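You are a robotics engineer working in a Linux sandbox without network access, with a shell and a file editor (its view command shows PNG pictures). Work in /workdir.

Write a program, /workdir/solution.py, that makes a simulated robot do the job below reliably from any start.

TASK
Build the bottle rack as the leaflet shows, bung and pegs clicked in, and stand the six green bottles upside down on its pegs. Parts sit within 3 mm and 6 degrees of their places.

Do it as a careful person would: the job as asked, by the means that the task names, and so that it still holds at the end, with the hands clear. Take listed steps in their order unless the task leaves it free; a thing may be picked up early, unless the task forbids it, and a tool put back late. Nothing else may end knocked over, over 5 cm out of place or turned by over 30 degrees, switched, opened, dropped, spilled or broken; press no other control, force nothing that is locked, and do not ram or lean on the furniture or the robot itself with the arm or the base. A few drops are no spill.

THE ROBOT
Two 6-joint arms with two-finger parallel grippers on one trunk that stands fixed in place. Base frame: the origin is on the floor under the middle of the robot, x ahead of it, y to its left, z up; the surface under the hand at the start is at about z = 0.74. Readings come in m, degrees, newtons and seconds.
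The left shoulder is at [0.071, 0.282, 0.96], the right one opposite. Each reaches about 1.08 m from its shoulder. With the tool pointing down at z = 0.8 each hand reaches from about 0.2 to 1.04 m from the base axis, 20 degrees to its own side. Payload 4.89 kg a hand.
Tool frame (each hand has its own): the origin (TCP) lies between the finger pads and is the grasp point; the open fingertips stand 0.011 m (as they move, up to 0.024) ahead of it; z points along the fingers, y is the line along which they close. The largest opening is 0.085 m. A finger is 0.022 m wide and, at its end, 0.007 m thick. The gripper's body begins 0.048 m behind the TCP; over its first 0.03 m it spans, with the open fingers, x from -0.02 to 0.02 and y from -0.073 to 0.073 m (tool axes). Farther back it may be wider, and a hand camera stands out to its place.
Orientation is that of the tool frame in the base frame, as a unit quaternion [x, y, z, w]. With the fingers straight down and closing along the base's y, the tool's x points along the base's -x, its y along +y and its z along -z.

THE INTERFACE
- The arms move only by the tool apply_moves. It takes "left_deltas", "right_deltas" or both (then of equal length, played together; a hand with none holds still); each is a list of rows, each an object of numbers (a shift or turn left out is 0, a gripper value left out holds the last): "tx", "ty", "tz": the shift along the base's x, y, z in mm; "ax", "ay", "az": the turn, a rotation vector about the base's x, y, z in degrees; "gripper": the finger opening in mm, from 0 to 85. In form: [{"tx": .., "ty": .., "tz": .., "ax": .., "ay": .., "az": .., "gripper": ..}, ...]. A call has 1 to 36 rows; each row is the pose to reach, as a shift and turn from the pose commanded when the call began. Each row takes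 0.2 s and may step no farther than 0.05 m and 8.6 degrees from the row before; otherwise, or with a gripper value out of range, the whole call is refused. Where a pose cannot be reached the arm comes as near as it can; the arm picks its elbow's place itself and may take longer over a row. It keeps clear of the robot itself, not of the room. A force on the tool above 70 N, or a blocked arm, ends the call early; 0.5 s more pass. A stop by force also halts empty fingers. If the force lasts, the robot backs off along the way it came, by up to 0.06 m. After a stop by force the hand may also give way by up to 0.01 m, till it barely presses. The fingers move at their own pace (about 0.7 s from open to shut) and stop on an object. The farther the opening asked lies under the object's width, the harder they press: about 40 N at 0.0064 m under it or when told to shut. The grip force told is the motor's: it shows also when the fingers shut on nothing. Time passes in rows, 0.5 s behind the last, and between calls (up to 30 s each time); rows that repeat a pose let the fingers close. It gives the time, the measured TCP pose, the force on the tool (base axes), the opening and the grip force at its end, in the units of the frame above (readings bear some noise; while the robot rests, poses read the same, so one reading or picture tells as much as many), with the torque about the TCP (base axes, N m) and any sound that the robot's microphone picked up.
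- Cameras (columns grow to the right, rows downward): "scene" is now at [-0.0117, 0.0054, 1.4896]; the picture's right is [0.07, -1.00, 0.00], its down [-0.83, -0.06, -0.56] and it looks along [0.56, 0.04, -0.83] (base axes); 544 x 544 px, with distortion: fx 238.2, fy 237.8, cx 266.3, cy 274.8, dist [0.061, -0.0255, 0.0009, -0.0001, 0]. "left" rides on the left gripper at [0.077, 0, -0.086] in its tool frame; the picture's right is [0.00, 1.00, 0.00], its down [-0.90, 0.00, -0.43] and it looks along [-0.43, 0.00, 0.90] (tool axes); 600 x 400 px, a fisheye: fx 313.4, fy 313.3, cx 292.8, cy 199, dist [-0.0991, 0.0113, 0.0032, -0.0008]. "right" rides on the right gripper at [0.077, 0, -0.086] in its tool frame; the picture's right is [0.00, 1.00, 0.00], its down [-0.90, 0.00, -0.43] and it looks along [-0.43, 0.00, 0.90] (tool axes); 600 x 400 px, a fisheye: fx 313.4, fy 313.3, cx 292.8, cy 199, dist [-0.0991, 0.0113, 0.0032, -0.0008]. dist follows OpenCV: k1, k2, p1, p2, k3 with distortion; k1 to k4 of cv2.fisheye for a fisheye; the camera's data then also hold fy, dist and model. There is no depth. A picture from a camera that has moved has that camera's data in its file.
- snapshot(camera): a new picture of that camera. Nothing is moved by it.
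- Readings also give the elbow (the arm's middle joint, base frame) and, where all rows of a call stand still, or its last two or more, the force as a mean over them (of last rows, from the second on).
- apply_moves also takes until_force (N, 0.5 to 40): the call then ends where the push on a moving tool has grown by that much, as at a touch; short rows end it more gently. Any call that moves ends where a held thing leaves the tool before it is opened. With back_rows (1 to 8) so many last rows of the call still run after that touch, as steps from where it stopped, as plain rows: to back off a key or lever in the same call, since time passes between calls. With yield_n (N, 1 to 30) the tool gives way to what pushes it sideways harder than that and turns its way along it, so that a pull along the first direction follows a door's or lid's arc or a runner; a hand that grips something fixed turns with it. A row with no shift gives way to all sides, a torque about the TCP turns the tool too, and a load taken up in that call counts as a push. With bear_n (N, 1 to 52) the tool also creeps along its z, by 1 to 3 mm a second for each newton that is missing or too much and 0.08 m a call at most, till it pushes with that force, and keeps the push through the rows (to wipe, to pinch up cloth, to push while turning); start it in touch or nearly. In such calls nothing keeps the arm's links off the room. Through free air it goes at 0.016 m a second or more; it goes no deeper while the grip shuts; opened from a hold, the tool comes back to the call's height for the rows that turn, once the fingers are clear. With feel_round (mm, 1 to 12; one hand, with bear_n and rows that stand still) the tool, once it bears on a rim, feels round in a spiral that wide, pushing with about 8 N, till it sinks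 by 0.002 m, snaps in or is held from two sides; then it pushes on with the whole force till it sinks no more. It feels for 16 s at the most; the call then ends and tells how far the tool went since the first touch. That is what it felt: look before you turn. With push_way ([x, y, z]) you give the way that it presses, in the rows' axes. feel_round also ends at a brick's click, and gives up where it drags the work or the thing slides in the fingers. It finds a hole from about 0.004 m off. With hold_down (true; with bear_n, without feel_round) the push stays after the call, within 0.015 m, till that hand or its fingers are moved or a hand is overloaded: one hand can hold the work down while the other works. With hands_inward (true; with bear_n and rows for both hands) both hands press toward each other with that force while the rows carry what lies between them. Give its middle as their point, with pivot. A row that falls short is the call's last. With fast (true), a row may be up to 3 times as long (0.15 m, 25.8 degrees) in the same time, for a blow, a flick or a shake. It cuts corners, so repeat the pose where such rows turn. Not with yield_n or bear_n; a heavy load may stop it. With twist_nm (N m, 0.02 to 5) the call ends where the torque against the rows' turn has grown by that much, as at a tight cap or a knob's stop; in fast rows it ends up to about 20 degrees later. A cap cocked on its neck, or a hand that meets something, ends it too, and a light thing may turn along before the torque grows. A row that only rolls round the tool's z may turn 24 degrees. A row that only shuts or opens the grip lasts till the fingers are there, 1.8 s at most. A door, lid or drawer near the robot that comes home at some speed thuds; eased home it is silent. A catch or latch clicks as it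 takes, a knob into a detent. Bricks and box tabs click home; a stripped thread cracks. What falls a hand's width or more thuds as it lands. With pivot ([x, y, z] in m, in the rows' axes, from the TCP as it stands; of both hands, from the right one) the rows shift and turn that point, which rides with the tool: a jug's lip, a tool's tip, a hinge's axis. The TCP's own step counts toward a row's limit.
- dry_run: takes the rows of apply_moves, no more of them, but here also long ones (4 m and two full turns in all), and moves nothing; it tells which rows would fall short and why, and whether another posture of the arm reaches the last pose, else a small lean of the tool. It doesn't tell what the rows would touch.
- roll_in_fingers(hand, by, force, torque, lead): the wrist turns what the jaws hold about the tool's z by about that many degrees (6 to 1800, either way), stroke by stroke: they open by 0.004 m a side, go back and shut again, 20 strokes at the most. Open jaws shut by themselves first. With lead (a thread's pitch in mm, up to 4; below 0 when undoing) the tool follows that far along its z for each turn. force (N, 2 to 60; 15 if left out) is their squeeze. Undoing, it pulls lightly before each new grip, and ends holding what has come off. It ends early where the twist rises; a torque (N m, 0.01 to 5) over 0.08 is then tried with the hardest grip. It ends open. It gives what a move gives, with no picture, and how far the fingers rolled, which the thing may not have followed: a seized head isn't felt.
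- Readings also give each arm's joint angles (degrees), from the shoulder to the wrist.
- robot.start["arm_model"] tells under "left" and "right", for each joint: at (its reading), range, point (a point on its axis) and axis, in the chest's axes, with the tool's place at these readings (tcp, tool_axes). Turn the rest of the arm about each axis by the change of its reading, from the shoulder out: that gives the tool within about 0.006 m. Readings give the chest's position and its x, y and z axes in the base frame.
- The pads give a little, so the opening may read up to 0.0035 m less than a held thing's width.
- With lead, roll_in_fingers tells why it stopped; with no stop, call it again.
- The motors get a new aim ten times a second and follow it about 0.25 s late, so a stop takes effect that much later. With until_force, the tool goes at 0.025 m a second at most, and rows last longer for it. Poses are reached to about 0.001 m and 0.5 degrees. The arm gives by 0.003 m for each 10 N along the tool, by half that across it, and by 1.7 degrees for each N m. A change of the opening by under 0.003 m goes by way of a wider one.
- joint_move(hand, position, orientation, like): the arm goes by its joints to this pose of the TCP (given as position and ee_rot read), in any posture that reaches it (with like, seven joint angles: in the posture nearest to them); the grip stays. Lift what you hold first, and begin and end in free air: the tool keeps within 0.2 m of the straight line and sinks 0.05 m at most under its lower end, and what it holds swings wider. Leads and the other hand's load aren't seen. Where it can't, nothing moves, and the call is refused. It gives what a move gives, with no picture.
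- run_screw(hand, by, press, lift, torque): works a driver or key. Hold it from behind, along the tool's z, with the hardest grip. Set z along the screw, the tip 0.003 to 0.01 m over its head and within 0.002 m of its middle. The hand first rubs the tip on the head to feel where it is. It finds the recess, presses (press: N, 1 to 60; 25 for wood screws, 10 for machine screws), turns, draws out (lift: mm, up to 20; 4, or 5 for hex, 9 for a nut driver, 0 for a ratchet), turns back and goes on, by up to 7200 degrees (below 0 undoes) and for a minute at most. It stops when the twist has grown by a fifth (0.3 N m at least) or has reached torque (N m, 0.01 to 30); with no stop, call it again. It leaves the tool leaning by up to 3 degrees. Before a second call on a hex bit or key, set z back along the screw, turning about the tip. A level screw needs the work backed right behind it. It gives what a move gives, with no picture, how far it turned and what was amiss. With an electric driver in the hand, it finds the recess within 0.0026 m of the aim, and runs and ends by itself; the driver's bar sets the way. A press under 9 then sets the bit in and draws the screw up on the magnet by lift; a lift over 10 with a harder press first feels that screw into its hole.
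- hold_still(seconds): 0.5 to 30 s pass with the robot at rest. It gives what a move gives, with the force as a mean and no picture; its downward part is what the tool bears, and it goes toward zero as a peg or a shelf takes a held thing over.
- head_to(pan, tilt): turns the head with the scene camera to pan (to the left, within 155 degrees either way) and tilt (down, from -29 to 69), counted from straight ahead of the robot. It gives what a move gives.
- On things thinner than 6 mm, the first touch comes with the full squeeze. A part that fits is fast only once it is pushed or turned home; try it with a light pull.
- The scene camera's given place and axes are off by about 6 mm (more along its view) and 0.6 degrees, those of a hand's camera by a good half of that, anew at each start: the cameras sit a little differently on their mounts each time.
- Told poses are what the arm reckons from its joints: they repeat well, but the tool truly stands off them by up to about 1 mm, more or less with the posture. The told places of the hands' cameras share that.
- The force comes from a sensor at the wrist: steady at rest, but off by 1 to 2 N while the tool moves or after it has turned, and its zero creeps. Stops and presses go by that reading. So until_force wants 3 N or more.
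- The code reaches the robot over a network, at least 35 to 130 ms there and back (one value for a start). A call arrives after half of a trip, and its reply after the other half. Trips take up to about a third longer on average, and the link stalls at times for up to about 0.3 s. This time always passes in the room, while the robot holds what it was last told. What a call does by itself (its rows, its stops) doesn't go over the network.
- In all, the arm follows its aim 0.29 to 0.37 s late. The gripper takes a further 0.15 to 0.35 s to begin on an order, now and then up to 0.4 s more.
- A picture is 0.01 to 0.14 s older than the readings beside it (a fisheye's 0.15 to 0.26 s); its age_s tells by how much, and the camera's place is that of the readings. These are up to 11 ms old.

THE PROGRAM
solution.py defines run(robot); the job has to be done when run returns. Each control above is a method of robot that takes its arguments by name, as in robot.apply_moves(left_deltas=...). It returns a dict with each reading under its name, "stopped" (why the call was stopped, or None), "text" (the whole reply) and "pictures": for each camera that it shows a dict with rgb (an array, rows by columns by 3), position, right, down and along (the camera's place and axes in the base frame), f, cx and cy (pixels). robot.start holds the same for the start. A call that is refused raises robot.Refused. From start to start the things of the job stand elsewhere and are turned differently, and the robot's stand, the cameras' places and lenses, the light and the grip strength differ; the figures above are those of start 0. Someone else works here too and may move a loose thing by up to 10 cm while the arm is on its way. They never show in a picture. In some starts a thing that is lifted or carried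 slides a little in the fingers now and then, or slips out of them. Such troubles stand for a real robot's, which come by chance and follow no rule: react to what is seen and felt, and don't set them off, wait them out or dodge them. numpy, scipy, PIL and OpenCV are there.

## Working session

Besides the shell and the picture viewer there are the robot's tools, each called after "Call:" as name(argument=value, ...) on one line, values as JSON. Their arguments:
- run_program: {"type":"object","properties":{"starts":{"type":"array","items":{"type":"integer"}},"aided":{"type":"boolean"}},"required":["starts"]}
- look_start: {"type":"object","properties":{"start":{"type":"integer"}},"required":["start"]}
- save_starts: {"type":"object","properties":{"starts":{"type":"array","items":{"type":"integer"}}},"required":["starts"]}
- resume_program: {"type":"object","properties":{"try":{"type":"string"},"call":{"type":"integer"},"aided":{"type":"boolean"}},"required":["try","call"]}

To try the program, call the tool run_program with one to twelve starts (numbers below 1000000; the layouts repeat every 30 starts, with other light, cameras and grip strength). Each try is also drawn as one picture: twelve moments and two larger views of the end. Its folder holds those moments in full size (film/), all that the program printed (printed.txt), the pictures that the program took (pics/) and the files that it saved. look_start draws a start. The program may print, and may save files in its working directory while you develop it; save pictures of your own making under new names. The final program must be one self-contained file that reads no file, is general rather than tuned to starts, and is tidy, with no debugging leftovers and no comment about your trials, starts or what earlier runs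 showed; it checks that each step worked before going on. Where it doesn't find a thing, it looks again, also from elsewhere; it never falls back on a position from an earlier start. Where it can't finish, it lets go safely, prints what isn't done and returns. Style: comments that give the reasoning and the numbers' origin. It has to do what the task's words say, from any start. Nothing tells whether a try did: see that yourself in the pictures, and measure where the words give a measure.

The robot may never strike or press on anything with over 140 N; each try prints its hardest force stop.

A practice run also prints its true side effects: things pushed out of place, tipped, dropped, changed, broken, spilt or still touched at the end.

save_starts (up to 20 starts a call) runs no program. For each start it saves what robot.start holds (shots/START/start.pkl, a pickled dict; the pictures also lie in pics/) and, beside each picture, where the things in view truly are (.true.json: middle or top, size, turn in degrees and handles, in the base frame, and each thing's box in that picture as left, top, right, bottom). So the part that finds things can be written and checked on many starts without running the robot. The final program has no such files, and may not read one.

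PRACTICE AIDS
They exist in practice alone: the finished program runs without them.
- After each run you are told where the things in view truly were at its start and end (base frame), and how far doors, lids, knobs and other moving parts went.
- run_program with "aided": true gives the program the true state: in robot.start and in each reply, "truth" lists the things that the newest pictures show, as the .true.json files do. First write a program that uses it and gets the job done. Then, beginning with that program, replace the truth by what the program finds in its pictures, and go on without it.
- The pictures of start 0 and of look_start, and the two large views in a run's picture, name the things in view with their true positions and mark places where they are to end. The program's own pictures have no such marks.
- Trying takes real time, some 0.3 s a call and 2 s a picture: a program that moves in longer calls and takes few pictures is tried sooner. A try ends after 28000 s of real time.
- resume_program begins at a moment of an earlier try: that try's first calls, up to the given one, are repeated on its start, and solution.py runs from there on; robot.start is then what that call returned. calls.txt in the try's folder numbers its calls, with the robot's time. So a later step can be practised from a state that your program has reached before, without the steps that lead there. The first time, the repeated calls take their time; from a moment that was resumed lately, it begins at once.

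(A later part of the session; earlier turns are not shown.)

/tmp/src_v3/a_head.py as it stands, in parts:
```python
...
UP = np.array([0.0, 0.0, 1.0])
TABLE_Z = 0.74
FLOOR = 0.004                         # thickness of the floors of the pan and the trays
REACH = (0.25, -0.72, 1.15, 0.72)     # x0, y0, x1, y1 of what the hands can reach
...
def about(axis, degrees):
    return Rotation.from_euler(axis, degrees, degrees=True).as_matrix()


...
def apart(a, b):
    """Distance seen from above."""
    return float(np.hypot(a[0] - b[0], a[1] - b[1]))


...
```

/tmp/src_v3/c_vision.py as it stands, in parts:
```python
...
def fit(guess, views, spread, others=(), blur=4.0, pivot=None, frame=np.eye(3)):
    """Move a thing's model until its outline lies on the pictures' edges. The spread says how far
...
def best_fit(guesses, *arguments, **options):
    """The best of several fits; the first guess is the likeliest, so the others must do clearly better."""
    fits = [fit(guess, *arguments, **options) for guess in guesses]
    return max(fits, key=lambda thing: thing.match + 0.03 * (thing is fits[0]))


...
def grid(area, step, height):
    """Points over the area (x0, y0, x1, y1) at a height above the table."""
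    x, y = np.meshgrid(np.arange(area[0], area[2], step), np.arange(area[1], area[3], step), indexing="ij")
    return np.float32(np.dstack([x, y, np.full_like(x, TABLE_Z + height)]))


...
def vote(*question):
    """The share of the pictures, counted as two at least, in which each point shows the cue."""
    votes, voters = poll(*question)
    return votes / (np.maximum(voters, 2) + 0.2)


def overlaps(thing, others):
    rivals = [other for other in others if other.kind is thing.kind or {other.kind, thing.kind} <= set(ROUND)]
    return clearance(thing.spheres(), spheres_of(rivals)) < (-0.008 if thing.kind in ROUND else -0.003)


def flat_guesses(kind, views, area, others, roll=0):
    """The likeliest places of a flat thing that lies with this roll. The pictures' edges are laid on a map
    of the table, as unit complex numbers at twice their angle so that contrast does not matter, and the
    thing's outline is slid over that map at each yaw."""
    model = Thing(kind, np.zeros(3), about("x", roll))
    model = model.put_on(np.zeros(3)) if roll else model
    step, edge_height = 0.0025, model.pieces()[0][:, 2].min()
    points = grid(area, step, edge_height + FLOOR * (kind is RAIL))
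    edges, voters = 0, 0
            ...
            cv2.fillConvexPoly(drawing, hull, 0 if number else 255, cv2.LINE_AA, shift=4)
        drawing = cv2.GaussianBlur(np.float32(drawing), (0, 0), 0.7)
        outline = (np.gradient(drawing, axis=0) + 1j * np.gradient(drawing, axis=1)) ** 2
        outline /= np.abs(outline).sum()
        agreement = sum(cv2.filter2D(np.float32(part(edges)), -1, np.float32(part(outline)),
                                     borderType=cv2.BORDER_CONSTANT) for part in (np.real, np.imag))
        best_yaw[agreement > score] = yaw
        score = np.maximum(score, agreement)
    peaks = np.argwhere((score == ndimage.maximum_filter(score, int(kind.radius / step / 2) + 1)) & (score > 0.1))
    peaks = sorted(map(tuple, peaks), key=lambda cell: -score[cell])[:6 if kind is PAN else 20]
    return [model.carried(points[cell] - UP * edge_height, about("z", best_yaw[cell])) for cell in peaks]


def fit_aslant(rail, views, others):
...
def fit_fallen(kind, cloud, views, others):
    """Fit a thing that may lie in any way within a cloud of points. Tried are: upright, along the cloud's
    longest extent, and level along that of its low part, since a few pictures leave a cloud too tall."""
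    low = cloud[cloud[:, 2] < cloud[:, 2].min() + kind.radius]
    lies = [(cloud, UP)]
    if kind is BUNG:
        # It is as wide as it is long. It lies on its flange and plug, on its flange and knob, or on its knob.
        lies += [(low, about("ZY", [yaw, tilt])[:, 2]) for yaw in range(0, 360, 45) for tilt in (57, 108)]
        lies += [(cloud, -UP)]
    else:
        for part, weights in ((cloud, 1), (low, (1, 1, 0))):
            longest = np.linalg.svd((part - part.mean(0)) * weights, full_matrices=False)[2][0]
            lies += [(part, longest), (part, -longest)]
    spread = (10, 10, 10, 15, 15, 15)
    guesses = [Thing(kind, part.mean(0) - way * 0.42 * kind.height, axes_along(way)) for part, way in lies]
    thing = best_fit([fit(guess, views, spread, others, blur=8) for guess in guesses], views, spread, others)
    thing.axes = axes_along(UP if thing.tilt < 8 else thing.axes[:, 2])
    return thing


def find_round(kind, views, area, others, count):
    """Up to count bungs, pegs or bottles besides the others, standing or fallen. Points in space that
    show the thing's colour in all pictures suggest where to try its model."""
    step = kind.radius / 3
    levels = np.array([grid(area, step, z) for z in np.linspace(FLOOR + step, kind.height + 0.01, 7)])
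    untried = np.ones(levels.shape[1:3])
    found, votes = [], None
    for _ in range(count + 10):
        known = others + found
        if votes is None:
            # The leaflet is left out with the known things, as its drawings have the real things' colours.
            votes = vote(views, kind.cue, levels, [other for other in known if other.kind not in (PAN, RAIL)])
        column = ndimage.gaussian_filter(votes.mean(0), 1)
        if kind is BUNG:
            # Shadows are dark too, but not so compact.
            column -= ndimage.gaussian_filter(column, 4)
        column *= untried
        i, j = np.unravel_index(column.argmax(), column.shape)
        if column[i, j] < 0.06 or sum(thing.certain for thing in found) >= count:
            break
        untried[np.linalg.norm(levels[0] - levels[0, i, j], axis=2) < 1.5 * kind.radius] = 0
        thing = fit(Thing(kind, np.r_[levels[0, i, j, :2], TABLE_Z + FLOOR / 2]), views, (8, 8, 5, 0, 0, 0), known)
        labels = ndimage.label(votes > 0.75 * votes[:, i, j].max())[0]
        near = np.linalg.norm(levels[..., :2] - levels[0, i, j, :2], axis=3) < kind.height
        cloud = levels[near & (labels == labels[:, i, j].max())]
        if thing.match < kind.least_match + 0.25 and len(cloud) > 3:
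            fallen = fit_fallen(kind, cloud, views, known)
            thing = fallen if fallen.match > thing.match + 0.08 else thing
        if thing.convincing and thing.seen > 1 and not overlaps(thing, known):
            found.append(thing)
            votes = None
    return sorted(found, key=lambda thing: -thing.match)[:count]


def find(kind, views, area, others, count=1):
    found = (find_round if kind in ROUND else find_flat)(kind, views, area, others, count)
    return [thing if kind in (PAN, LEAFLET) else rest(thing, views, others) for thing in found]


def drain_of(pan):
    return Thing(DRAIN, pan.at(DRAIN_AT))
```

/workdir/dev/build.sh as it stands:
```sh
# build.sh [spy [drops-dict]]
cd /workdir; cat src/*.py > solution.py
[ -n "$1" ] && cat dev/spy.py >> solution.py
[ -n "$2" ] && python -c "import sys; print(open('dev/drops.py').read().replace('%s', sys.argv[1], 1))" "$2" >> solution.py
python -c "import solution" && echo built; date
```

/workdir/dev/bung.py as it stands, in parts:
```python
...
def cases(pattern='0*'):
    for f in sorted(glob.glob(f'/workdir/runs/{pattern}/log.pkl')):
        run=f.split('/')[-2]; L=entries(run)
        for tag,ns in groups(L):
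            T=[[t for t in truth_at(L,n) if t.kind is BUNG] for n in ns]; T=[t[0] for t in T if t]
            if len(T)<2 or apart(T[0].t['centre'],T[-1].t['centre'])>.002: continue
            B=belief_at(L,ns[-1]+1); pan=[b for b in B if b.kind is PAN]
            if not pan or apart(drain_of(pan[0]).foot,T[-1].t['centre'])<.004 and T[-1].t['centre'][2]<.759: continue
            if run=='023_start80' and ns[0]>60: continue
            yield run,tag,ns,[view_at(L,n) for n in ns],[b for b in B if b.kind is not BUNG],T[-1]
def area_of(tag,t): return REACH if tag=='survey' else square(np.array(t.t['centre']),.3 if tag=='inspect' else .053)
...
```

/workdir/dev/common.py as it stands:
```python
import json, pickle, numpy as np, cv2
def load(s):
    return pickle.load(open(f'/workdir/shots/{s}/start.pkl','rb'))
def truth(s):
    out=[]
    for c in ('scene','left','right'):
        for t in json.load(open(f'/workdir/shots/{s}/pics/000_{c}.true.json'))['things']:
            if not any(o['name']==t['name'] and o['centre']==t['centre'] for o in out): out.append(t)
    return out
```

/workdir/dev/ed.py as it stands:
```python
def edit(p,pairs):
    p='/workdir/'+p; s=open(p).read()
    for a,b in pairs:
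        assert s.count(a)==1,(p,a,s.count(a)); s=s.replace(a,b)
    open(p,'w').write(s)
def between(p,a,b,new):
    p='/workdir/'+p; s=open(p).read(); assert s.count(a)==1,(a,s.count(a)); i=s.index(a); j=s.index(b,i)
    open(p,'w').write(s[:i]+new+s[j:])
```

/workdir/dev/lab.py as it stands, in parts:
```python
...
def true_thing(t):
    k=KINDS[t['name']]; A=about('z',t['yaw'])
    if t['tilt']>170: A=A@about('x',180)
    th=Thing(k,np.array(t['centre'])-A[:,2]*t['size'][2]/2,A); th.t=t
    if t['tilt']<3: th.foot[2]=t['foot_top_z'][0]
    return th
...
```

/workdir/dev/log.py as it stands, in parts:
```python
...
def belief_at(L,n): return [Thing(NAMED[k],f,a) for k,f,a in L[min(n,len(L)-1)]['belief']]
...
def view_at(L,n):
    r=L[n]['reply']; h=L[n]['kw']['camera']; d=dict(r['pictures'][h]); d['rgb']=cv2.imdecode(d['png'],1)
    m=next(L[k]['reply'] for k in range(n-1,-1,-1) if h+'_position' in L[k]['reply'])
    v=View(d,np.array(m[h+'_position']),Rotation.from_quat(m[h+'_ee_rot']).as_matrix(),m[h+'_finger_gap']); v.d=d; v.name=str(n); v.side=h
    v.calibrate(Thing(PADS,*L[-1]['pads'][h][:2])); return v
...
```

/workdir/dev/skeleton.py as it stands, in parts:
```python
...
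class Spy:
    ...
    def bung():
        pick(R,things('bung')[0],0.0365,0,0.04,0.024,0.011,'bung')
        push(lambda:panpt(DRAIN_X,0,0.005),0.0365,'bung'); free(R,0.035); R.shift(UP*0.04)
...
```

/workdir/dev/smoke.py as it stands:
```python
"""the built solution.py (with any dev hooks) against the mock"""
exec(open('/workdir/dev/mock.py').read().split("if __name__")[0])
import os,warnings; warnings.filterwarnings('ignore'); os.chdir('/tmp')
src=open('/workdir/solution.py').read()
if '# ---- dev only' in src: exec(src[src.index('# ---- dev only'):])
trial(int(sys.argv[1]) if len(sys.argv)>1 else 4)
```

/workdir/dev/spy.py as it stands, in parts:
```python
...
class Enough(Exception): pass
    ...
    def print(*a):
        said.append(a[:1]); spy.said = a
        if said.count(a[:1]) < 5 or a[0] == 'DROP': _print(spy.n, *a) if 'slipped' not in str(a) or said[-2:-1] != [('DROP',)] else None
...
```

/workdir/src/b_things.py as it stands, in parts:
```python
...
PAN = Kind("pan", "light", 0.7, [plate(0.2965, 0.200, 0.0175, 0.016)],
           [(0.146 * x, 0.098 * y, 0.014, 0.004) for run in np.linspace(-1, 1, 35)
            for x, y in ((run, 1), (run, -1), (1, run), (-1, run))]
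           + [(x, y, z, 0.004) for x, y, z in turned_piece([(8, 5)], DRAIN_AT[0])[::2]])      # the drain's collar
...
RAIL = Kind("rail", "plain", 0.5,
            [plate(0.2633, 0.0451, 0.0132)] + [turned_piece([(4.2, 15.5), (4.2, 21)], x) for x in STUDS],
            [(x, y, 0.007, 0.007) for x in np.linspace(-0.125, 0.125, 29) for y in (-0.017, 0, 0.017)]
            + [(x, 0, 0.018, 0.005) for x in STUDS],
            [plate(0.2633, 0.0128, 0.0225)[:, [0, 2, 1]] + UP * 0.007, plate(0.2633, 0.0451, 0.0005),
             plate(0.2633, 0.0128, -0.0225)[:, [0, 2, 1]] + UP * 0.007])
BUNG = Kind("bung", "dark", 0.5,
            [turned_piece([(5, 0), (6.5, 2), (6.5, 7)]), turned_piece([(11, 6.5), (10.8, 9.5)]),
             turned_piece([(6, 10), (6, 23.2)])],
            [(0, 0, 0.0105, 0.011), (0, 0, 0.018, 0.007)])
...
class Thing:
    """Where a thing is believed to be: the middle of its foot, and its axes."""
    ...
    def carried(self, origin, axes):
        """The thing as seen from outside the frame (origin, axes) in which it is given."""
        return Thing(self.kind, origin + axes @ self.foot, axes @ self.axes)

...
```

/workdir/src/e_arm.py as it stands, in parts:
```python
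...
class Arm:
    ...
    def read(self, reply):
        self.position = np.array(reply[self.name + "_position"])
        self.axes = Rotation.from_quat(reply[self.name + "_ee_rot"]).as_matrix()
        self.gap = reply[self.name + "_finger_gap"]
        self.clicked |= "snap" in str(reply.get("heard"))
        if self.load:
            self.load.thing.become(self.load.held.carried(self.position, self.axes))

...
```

```bash
cd /workdir && cat /tmp/mk.out; sort /tmp/b0.txt /tmp/b1.txt > /tmp/b.txt;  awk '{print $1,$3}' /tmp/b.txt | sort | uniq -c; grep -v "^ok" /tmp/b.txt | head -70; grep survey /tmp/b.txt | grep ^ok | awk '{print $(NF-1)}' | sort | tr '\n' ' '
```

```text
OK 26
12 3 FAIL bad 0 time 440 calls 252 pics 94 cpu 14 minroom 0.0174 rail 66
      21 EVENT moved pan [ 0.01 -0.05  0.  ]
      21 >> Setback: a pan is not where it was seen.
      34 press missed
      38 EVENT slip bung drop 0.003 -> [ 0.63 -0.01  0.76] tilt 0 yaw -50
      91 let go peg drop 0.000 -> [0.4  0.   0.78] tilt 0 yaw -120
      102 let go peg drop 0.000 -> [0.43 0.24 0.78] tilt 0 yaw -58
      103 >> Setback: no rail is within sight and reach.
      111 >> Setback: no rail is within sight and reach.
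      118 >> Setback: no rail is within sight and reach.
      125 >> Setback: no rail is within sight and reach.
14 3 OK  bad 6 time 935 calls 475 pics 104 cpu 35 minroom 0.002 rail 183
      49 EVENT slip rail drop 0.085 -> [0.68 0.07 0.76] tilt 180 yaw 65
      78 let go rail drop 0.003 -> [ 0.64 -0.15  0.75] tilt 0 yaw 180
      126 EVENT moved peg [0.03 0.04 0.  ]
      126 >> Setback: a peg is not where it was seen.
      156 let go peg drop 0.000 -> [ 0.57 -0.15  0.78] tilt 0 yaw 122
      165 EVENT slip peg drop 0.032 -> [0.63 0.01 0.76] tilt 98 yaw -111
      190 let go peg drop 0.000 -> [ 0.63 -0.22  0.76] tilt 98 yaw 30
      207 let go peg drop 0.000 -> [ 0.66 -0.3   0.78] tilt 0 yaw -170
      386 EVENT slip bottle drop 0.192 -> [ 0.6  -0.09  0.79] tilt 90 yaw 124
13 3 OK  bad 4 time 858 calls 427 pics 93 cpu 32 minroom 0.0016 bottle 273
      116 EVENT moved pan [-0.01  0.05  0.  ]
      116 >> Setback: a rail is not where it was seen.
      131 EVENT slip peg drop 0.050 -> [0.45 0.01 0.75] tilt 98 yaw 69
      155 let go peg drop 0.000 -> [ 0.47 -0.3   0.76] tilt 98 yaw 150
      172 let go peg drop 0.000 -> [ 0.54 -0.3   0.78] tilt 0 yaw 10
      259 EVENT slip bottle drop 0.247 -> [0.68 0.17 0.79] tilt 90 yaw -45
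      281 let go bottle drop 0.000 -> [ 0.47 -0.34  0.77] tilt 90 yaw -17
      293 let go bottle drop 0.000 -> [ 0.54 -0.34  0.82] tilt 0 yaw 10
      295 BAD posture right [ 0.51 -0.36  0.95  9.17 55.   -0.  ] 0.653 False
25 3 OK  bad 4 time 713 calls 355 pics 76 cpu 22 minroom -0.0021 leaflet 80
      63 EVENT moved peg [0.03 0.06 0.  ]
      63 >> Setback: a peg is not where it was seen.
      78 BAD hit right leaflet -0.002 [ 0.97 -0.17  0.9  80.   35.   -0.  ]
      80 BAD hit right leaflet -0.001 [ 0.97 -0.17  0.86 80.   35.   -0.  ]
      119 let go peg drop 0.000 -> [ 0.68 -0.2   0.78] tilt 0 yaw -81
      303 EVENT slip bottle drop 0.205 -> [0.52 0.02 0.77] tilt 90 yaw -63
      322 let go bottle drop 0.000 -> [0.7  0.31 0.82] tilt 0 yaw 0
      1 FALSE inspect
      1 FALSE survey
      1 NONE examine
      4 NONE inspect
     12 NONE survey
     25 POSE inspect
      1 POSE survey
     28 ok examine
     70 ok inspect
     21 ok survey
FALSE 016_start10 inspect 52 true tilt 0 err [  66.  201. -328.] tilt 53 match 0.50  37s
FALSE 023_start39 survey 14 true tilt 0 err [ -10. -267.    0.] tilt 60 match 0.67  12s
NONE 018_start12 inspect 228 true tilt 0
NONE 018_start12 inspect 404 true tilt 0
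NONE 018_start12 inspect 456 true tilt 0
NONE 018_start12 inspect 708 true tilt 0
NONE 018_start12 survey 217 true tilt 0
NONE 018_start12 survey 293 true tilt 0
NONE 018_start12 survey 369 true tilt 0
NONE 018_start12 survey 394 true tilt 0
NONE 018_start12 survey 445 true tilt 0
NONE 018_start12 survey 470 true tilt 0
NONE 018_start12 survey 521 true tilt 0
NONE 018_start12 survey 597 true tilt 0
NONE 018_start12 survey 673 true tilt 0
NONE 018_start12 survey 698 true tilt 0
NONE 018_start12 survey 749 true tilt 0
NONE 018_start4 survey 44 true tilt 1
NONE 023_start39 examine 20 true tilt 0
POSE 018_start2 inspect 30 true tilt 36 err [ 2. -0. -5.] tilt 0 match 0.69  3s
POSE 018_start2 inspect 54 true tilt 36 err [ 2. -0. -5.] tilt 0 match 0.55  26s
POSE 018_start2 survey 81 true tilt 36 err [ 0. -1. -5.] tilt 0 match 0.59  43s
POSE 018_start4 inspect 147 true tilt 2 err [-1. -1. -8.] tilt 0 match 0.91  0s
POSE 018_start4 inspect 159 true tilt 2 err [-1. -1. -8.] tilt 0 match 0.96  4s
POSE 018_start4 inspect 171 true tilt 2 err [-1. -1. -8.] tilt 0 match 0.91  0s
POSE 018_start4 inspect 183 true tilt 2 err [-1. -1. -8.] tilt 0 match 0.93  0s
POSE 018_start4 inspect 195 true tilt 2 err [-1. -1. -8.] tilt 0 match 0.93  10s
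POSE 018_start4 inspect 207 true tilt 2 err [-1. -1. -8.] tilt 0 match 0.94  0s
POSE 018_start4 inspect 219 true tilt 2 err [-1. -1. -8.] tilt 0 match 0.91  8s
POSE 018_start4 inspect 231 true tilt 2 err [-1. -1. -8.] tilt 0 match 0.93  5s
POSE 018_start4 inspect 243 true tilt 3 err [-1. -1. -8.] tilt 0 match 0.92  8s
POSE 018_start4 inspect 255 true tilt 3 err [-1. -1. -8.] tilt 0 match 0.90  0s
POSE 018_start4 inspect 267 true tilt 2 err [-1. -1. -8.] tilt 0 match 0.93  0s
POSE 018_start4 inspect 279 true tilt 3 err [-1. -1. -8.] tilt 0 match 0.93  4s
POSE 018_start5 inspect 100 true tilt 0 err [ 1. -0.  0.] tilt 146 match 0.83  2s
POSE 018_start5 inspect 112 true tilt 0 err [1. 0. 1.] tilt 150 match 0.84  3s
POSE 018_start5 inspect 124 true tilt 0 err [1. 0. 1.] tilt 151 match 0.85  2s
POSE 018_start5 inspect 136 true tilt 0 err [1. 0. 1.] tilt 151 match 0.84  2s
POSE 018_start5 inspect 160 true tilt 0 err [ 2. -0.  1.] tilt 149 match 0.83  3s
POSE 018_start5 inspect 52 true tilt 0 err [ 2. -0.  1.] tilt 151 match 0.82  3s
POSE 018_start5 inspect 88 true tilt 0 err [ 1. -1.  1.] tilt 149 match 0.80  2s
POSE 018_start6 inspect 100 true tilt 108 err [-2. -1.  3.] tilt 0 match 0.77  0s
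POSE 018_start6 inspect 139 true tilt 108 err [-2. -1.  3.] tilt 0 match 0.75  0s
POSE 018_start6 inspect 177 true tilt 108 err [-2. -1.  3.] tilt 0 match 0.78  0s
POSE 023_start86 inspect 98 true tilt 49 err [-0. -1. -2.] tilt 99 match 0.77  3s
0.61 0.65 0.67 0.69 0.69 0.70 0.71 0.72 0.74 0.74 0.75 0.76 0.78 0.78 0.79 0.80 0.82 0.82 0.86 0.87 0.88 
```

```bash
cd /workdir && kill -- -$(cat /tmp/bash_jobs.1000/2e86889f7df6/pid) 2>/dev/null; cat > /tmp/c.py <<'E'
import sys; A=sys.argv[1:]; sys.argv=['x']
exec(open('/workdir/dev/bung.py').read())
import common
for i,f in enumerate(sorted(glob.glob('/workdir/runs/0*/log.pkl'))):
    run=f.split('/')[-2]
    if run.startswith('017') or i%2!=int(A[0]): continue
    L=[]; fh=open(f,'rb')
    for _ in range(17): L.append(pickle.load(fh))
    V=[view_at(L,n) for n in range(15) if L[n]['call']=='snapshot']; t=[true_thing(t) for t in common.truth(int(run.split('start')[1])%30) if 'bung' in t['name']][0]
    B=[b for b in belief_at(L,15) if b.kind is not BUNG]; known=B+[drain_of(p) for p in B if p.kind is PAN]; kind=BUNG; step=kind.radius/3
    levels = np.array([grid(REACH, step, z) for z in np.linspace(FLOOR + step, kind.height + 0.01, 7)]); untried = np.ones(levels.shape[1:3])
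    votes = vote(V, kind.cue, levels, [other for other in known if other.kind not in (PAN, RAIL)]); s=run+'\n'
    for k in range(5):
        column = ndimage.gaussian_filter(votes.mean(0), 1); column -= ndimage.gaussian_filter(column, 4); column*=untried
        i, j = np.unravel_index(column.argmax(), column.shape); untried[np.linalg.norm(levels[0] - levels[0, i, j], axis=2) < 1.5 * kind.radius] = 0
        th = fit(Thing(kind, np.r_[levels[0, i, j, :2], TABLE_Z + FLOOR / 2]), V, (8, 8, 5, 0, 0, 0), known)
        labels = ndimage.label(votes > 0.75 * votes[:, i, j].max())[0]; near = np.linalg.norm(levels[..., :2] - levels[0, i, j, :2], axis=3) < kind.height
        cloud = levels[near & (labels == labels[:, i, j].max())]
        fl=fit_fallen(kind,cloud,V,known) if len(cloud)>3 else th
        true=apart(th.middle,t.middle)<.01
        if true or max(th.match,fl.match)>.45: s+='   %s #%d col %.2f up %.2f z %.0f seen %.1f | fallen %.2f tilt %d z %.0f\n'%('TRUE ' if true else 'false',k,column[i,j],th.match,th.lowest*1e3-740,th.seen,fl.match,fl.tilt,fl.lowest*1e3-740)
    print(s,end='',flush=True)
E
for i in 0 1; do OMP_NUM_THREADS=1 timeout 560 python /tmp/c.py $i > /tmp/c$i.txt 2>&1 & done; wait; cat /tmp/c0.txt /tmp/c1.txt
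```

```text
016_start0
   TRUE  #0 col 0.53 up 0.82 z 2 seen 6.5 | fallen 0.82 tilt 0 z 2
016_start13
   TRUE  #0 col 0.45 up 0.69 z -3 seen 5.0 | fallen 0.70 tilt 0 z -3
   false #3 col 0.36 up 0.48 z -2 seen 1.4 | fallen 0.65 tilt 62 z -6
016_start3
   TRUE  #0 col 0.40 up 0.69 z -3 seen 6.0 | fallen 0.70 tilt 0 z -3
018_start11
   TRUE  #0 col 0.40 up 0.70 z -3 seen 6.0 | fallen 0.69 tilt 0 z -3
018_start15
   TRUE  #2 col 0.36 up 0.78 z -3 seen 4.6 | fallen 0.77 tilt 0 z -4
018_start4
   TRUE  #0 col 0.53 up 0.87 z 1 seen 3.6 | fallen 0.87 tilt 0 z 1
018_start6
   TRUE  #1 col 0.42 up 0.82 z -4 seen 4.9 | fallen 0.85 tilt 0 z -4
023_start32
   TRUE  #0 col 0.42 up 0.71 z -0 seen 4.3 | fallen 0.73 tilt 0 z -0
023_start39
   false #0 col 0.44 up 0.33 z -7 seen 2.5 | fallen 0.46 tilt 117 z -8
   false #1 col 0.41 up 0.51 z 2 seen 1.9 | fallen 0.67 tilt 60 z -3
   TRUE  #3 col 0.36 up 0.79 z -5 seen 6.5 | fallen 0.80 tilt 0 z -5
023_start60
   TRUE  #0 col 0.54 up 0.79 z 2 seen 6.0 | fallen 0.80 tilt 0 z 2
023_start86
   TRUE  #3 col 0.39 up 0.73 z -2 seen 4.0 | fallen 0.73 tilt 0 z -3
016_start10
   TRUE  #2 col 0.34 up 0.75 z -4 seen 5.0 | fallen 0.75 tilt 0 z -5
016_start25
   TRUE  #0 col 0.47 up 0.72 z -2 seen 4.5 | fallen 0.74 tilt 0 z -3
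016_start7
   TRUE  #0 col 0.50 up 0.78 z 2 seen 4.3 | fallen 0.79 tilt 0 z 2
018_start12
   TRUE  #1 col 0.37 up 0.65 z -4 seen 6.0 | fallen 0.65 tilt 0 z -4
018_start2
   TRUE  #0 col 0.42 up 0.76 z -1 seen 4.4 | fallen 0.75 tilt 0 z -2
   false #1 col 0.35 up 0.46 z -8 seen 5.6 | fallen 0.47 tilt 0 z -10
   false #3 col 0.28 up 0.24 z -8 seen 6.1 | fallen 0.46 tilt 8 z -10
   false #4 col 0.27 up 0.47 z -9 seen 5.6 | fallen 0.51 tilt 91 z -9
018_start5
   TRUE  #0 col 0.52 up 0.86 z 2 seen 4.1 | fallen 0.87 tilt 0 z 2
   false #1 col 0.40 up 0.44 z -9 seen 4.3 | fallen 0.50 tilt 53 z -15
018_start8
   TRUE  #0 col 0.46 up 0.74 z -2 seen 5.0 | fallen 0.75 tilt 0 z -2
023_start36
   TRUE  #0 col 0.40 up 0.88 z -2 seen 5.0 | fallen 0.87 tilt 8 z -3
023_start41
   TRUE  #0 col 0.43 up 0.80 z -2 seen 6.0 | fallen 0.81 tilt 0 z -3
023_start80
   TRUE  #0 col 0.49 up 0.74 z 2 seen 5.7 | fallen 0.75 tilt 0 z 2
```

```bash
cd /workdir && cat > /tmp/e.py <<'E'
exec(open('/workdir/dev/ed.py').read())
edit('src/c_vision.py',[
("""def flat_guesses(kind,""","""def peaks(score, size, least, most):
    \"\"\"The most highest cells of a map that exceed the least score and all others in a square of this size.\"\"\"
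    cells = np.argwhere((score == ndimage.maximum_filter(score, size)) & (score > least))
    return sorted(map(tuple, cells), key=lambda cell: -score[cell])[:most]


def flat_guesses(kind,"""),
("""    peaks = np.argwhere((score == ndimage.maximum_filter(score, int(kind.radius / step / 2) + 1)) & (score > 0.1))
    peaks = sorted(map(tuple, peaks), key=lambda cell: -score[cell])[:6 if kind is PAN else 20]
    return [model.carried(points[cell] - UP * edge_height, about("z", best_yaw[cell])) for cell in peaks]
""","""    return [model.carried(points[cell] - UP * edge_height, about("z", best_yaw[cell]))
            for cell in peaks(score, int(kind.radius / step / 2) + 1, 0.1, 6 if kind is PAN else 20)]
"""),
("for tilt in (57, 108)]","for tilt in (50, 108)]"),
])
between('src/c_vision.py',"def find_round(","def find(kind",'''def find_round(kind, views, area, others, count):
    """Up to count bungs, pegs or bottles besides the others, standing or fallen. Points in space that
    show the thing's colour in all pictures suggest where to try its model."""
    step = kind.radius / 3
    levels = np.array([grid(area, step, z) for z in np.linspace(FLOOR + step, kind.height + 0.01, 7)])
    found = []
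    while len(found) < count:
        known, candidates = others + found, []
        # The leaflet is left out with the known things, as its drawings have the real things' colours.
        votes = vote(views, kind.cue, levels, [other for other in known if other.kind not in (PAN, RAIL)])
        column = ndimage.gaussian_filter(votes.mean(0), 1)
        if kind is BUNG:
            # Shadows are dark too, but not so compact.
            column -= ndimage.gaussian_filter(column, 4)
        uprights = {cell: fit(Thing(kind, np.r_[levels[0][cell][:2], TABLE_Z + FLOOR / 2]), views, (8, 8, 5, 0, 0, 0),
                              known) for cell in peaks(column, 9, 0.06, 10)}
        for (i, j), thing in sorted(uprights.items(), key=lambda item: -item[1].match):
            labels = ndimage.label(votes > 0.75 * votes[:, i, j].max())[0]
            near = np.linalg.norm(levels[..., :2] - levels[0, i, j, :2], axis=3) < kind.height
            cloud = levels[near & (labels == labels[:, i, j].max())]
            if thing.match < kind.least_match + 0.3 and len(cloud) > 3:
                fallen = fit_fallen(kind, cloud, views, known)
                thing = fallen if fallen.match > thing.match + 0.08 else thing
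            if thing.convincing and thing.seen > 1 and not overlaps(thing, known):
                candidates.append(thing)
                if thing.certain:
                    break
        if not candidates:
            break
        found.append(max(candidates, key=lambda thing: thing.match))
    return found


''')
edit('dev/bung.py',[("if run=='023_start80' and ns[0]>60: continue","if run=='023_start80' and ns[0]>60 or run in('018_start12','018_start4','018_start5') and ns[0]>150 or run[:3]=='017': continue")])
E
python /tmp/e.py; cat > /tmp/c.py <<'E'
import sys; A=sys.argv[1:]; sys.argv=['x']
exec(open('/workdir/dev/bung.py').read())
for i,(run,tag,ns,V,B,t) in enumerate(cases('023*')):
    if tag!='examine' or i%2!=int(A[0]): continue
    c=np.array(t.t['centre']); s='%s %d true %d:'%(run,ns[-1],t.t['tilt'])
    up=fit(Thing(BUNG,c-UP*.012),V,(8,8,5,0,0,0),B); s+=' up %.2f'%up.match
    for tilt in(50,108,180):
        G=[Thing(BUNG,c-about('ZY',[y,tilt])[:,2]*.012,about('ZY',[y,tilt])) for y in range(0,360,45 if tilt<180 else 360)]
        s+=' %d %.2f'%(tilt,best_fit(G,V,(5,5,3,2,2,20),B).match)
    F=find(BUNG,V,area_of(tag,t),B)
    print(s,'| found',F and '%d %.2f'%(F[0].tilt,F[0].match),flush=True)
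E
for i in 0 1; do OMP_NUM_THREADS=1 timeout 560 python /tmp/c.py $i > /tmp/c$i.txt 2>&1 & done; wait; sort /tmp/c0.txt /tmp/c1.txt
```

```text
023_start36 32 true 0: up 0.71 50 0.53 108 0.49 180 0.53 | found 0 0.72
023_start36 54 true 12: up 0.62 50 0.46 108 0.53 180 0.48 | found 0 0.63
023_start39 114 true 1: up 0.73 50 0.57 108 0.42 180 0.59 | found 0 0.72
023_start39 20 true 0: up 0.80 50 0.81 108 0.76 180 0.43 | found []
023_start39 36 true 0: up 0.74 50 0.65 108 0.56 180 0.51 | found 0 0.73
023_start39 53 true 50: up 0.59 50 0.80 108 0.51 180 0.67 | found 52 0.83
023_start39 70 true 0: up 0.86 50 0.61 108 0.55 180 0.76 | found 0 0.86
023_start39 92 true 7: up 0.69 50 0.61 108 0.41 180 0.69 | found 0 0.78
023_start41 105 true 108: up 0.49 50 0.60 108 0.92 180 0.53 | found 106 0.93
023_start41 122 true 49: up 0.48 50 0.94 108 0.55 180 0.57 | found 48 0.93
023_start41 139 true 0: up 0.95 50 0.60 108 0.54 180 0.80 | found 0 0.95
023_start41 159 true 98: up 0.41 50 0.53 108 0.63 180 0.48 | found 95 0.76
023_start41 175 true 98: up 0.39 50 0.55 108 0.61 180 0.45 | found 97 0.71
023_start41 191 true 98: up 0.42 50 0.54 108 0.63 180 0.44 | found 98 0.69
023_start41 208 true 50: up 0.49 50 0.93 108 0.53 180 0.61 | found 47 0.91
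023_start41 225 true 0: up 0.95 50 0.60 108 0.57 180 0.80 | found 0 0.95
023_start41 34 true 108: up 0.56 50 0.60 108 0.91 180 0.65 | found 108 0.90
023_start41 51 true 108: up 0.59 50 0.61 108 0.94 180 0.67 | found 108 0.93
023_start41 68 true 49: up 0.45 50 0.88 108 0.52 180 0.54 | found 47 0.84
023_start41 85 true 0: up 0.94 50 0.58 108 0.54 180 0.77 | found 0 0.93
023_start60 108 true 19: up 0.62 50 0.60 108 0.47 180 0.70 | found 20 0.74
023_start60 125 true 0: up 0.95 50 0.62 108 0.55 180 0.80 | found 0 0.95
023_start60 145 true 108: up 0.31 50 0.46 108 0.57 180 0.36 | found 101 0.60
023_start60 161 true 108: up 0.39 50 0.46 108 0.59 180 0.38 | found 111 0.58
023_start60 177 true 108: up 0.37 50 0.48 108 0.61 180 0.42 | found []
023_start60 193 true 108: up 0.32 50 0.46 108 0.61 180 0.36 | found []
023_start60 209 true 108: up 0.35 50 0.46 108 0.58 180 0.38 | found []
023_start60 225 true 108: up 0.36 50 0.47 108 0.62 180 0.36 | found []
023_start60 34 true 112: up 0.49 50 0.53 108 0.79 180 0.58 | found 114 0.82
023_start60 51 true 50: up 0.43 50 0.94 108 0.49 180 0.53 | found 48 0.94
023_start60 68 true 0: up 0.96 50 0.65 108 0.58 180 0.84 | found 0 0.96
023_start60 88 true 0: up 0.79 50 0.60 108 0.49 180 0.61 | found 0 0.80
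023_start80 36 true 24: up 0.71 50 0.69 108 0.47 180 0.80 | found 17 0.85
023_start80 56 true 42: up 0.61 50 0.73 108 0.43 180 0.68 | found 46 0.76
023_start86 104 true 49: up 0.50 50 0.73 108 0.54 180 0.59 | found 42 0.73
023_start86 122 true 49: up 0.51 50 0.68 108 0.53 180 0.56 | found 38 0.68
023_start86 140 true 49: up 0.50 50 0.73 108 0.55 180 0.56 | found 41 0.71
023_start86 158 true 49: up 0.49 50 0.71 108 0.53 180 0.58 | found 40 0.72
023_start86 176 true 49: up 0.50 50 0.75 108 0.56 180 0.59 | found 39 0.72
023_start86 194 true 49: up 0.49 50 0.71 108 0.56 180 0.59 | found 38 0.71
023_start86 212 true 49: up 0.52 50 0.73 108 0.53 180 0.58 | found 41 0.73
023_start86 230 true 49: up 0.48 50 0.70 108 0.53 180 0.57 | found 40 0.68
023_start86 30 true 0: up 0.82 50 0.54 108 0.58 180 0.50 | found 0 0.81
023_start86 50 true 108: up 0.42 50 0.51 108 0.78 180 0.51 | found 111 0.77
023_start86 67 true 49: up 0.44 50 0.89 108 0.50 180 0.50 | found 47 0.88
023_start86 84 true 0: up 0.89 50 0.58 108 0.60 180 0.75 | found 0 0.88
```

```bash
cd /workdir && sh dev/build.sh spy "{'rail': (1,2), 'until': 'the second rail', 'calls': 240}" && timeout 500 python dev/smoke.py 3 | tail -12
```

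```text
built
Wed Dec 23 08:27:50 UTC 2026
30 DROP rail right [ 0.68 -0.09  0.81]
45 DROP rail left [0.63 0.03 1.01]
91 cut short
3 0 FAIL bad 0 time 163 calls 91 pics 27 cpu 5 minroom 0.0176 rail 28
      31 let go rail drop 0.055 -> [ 0.67 -0.1   0.76] tilt 180 yaw 86
      46 let go rail drop 0.197 -> [0.66 0.11 0.75] tilt 0 yaw -177
```

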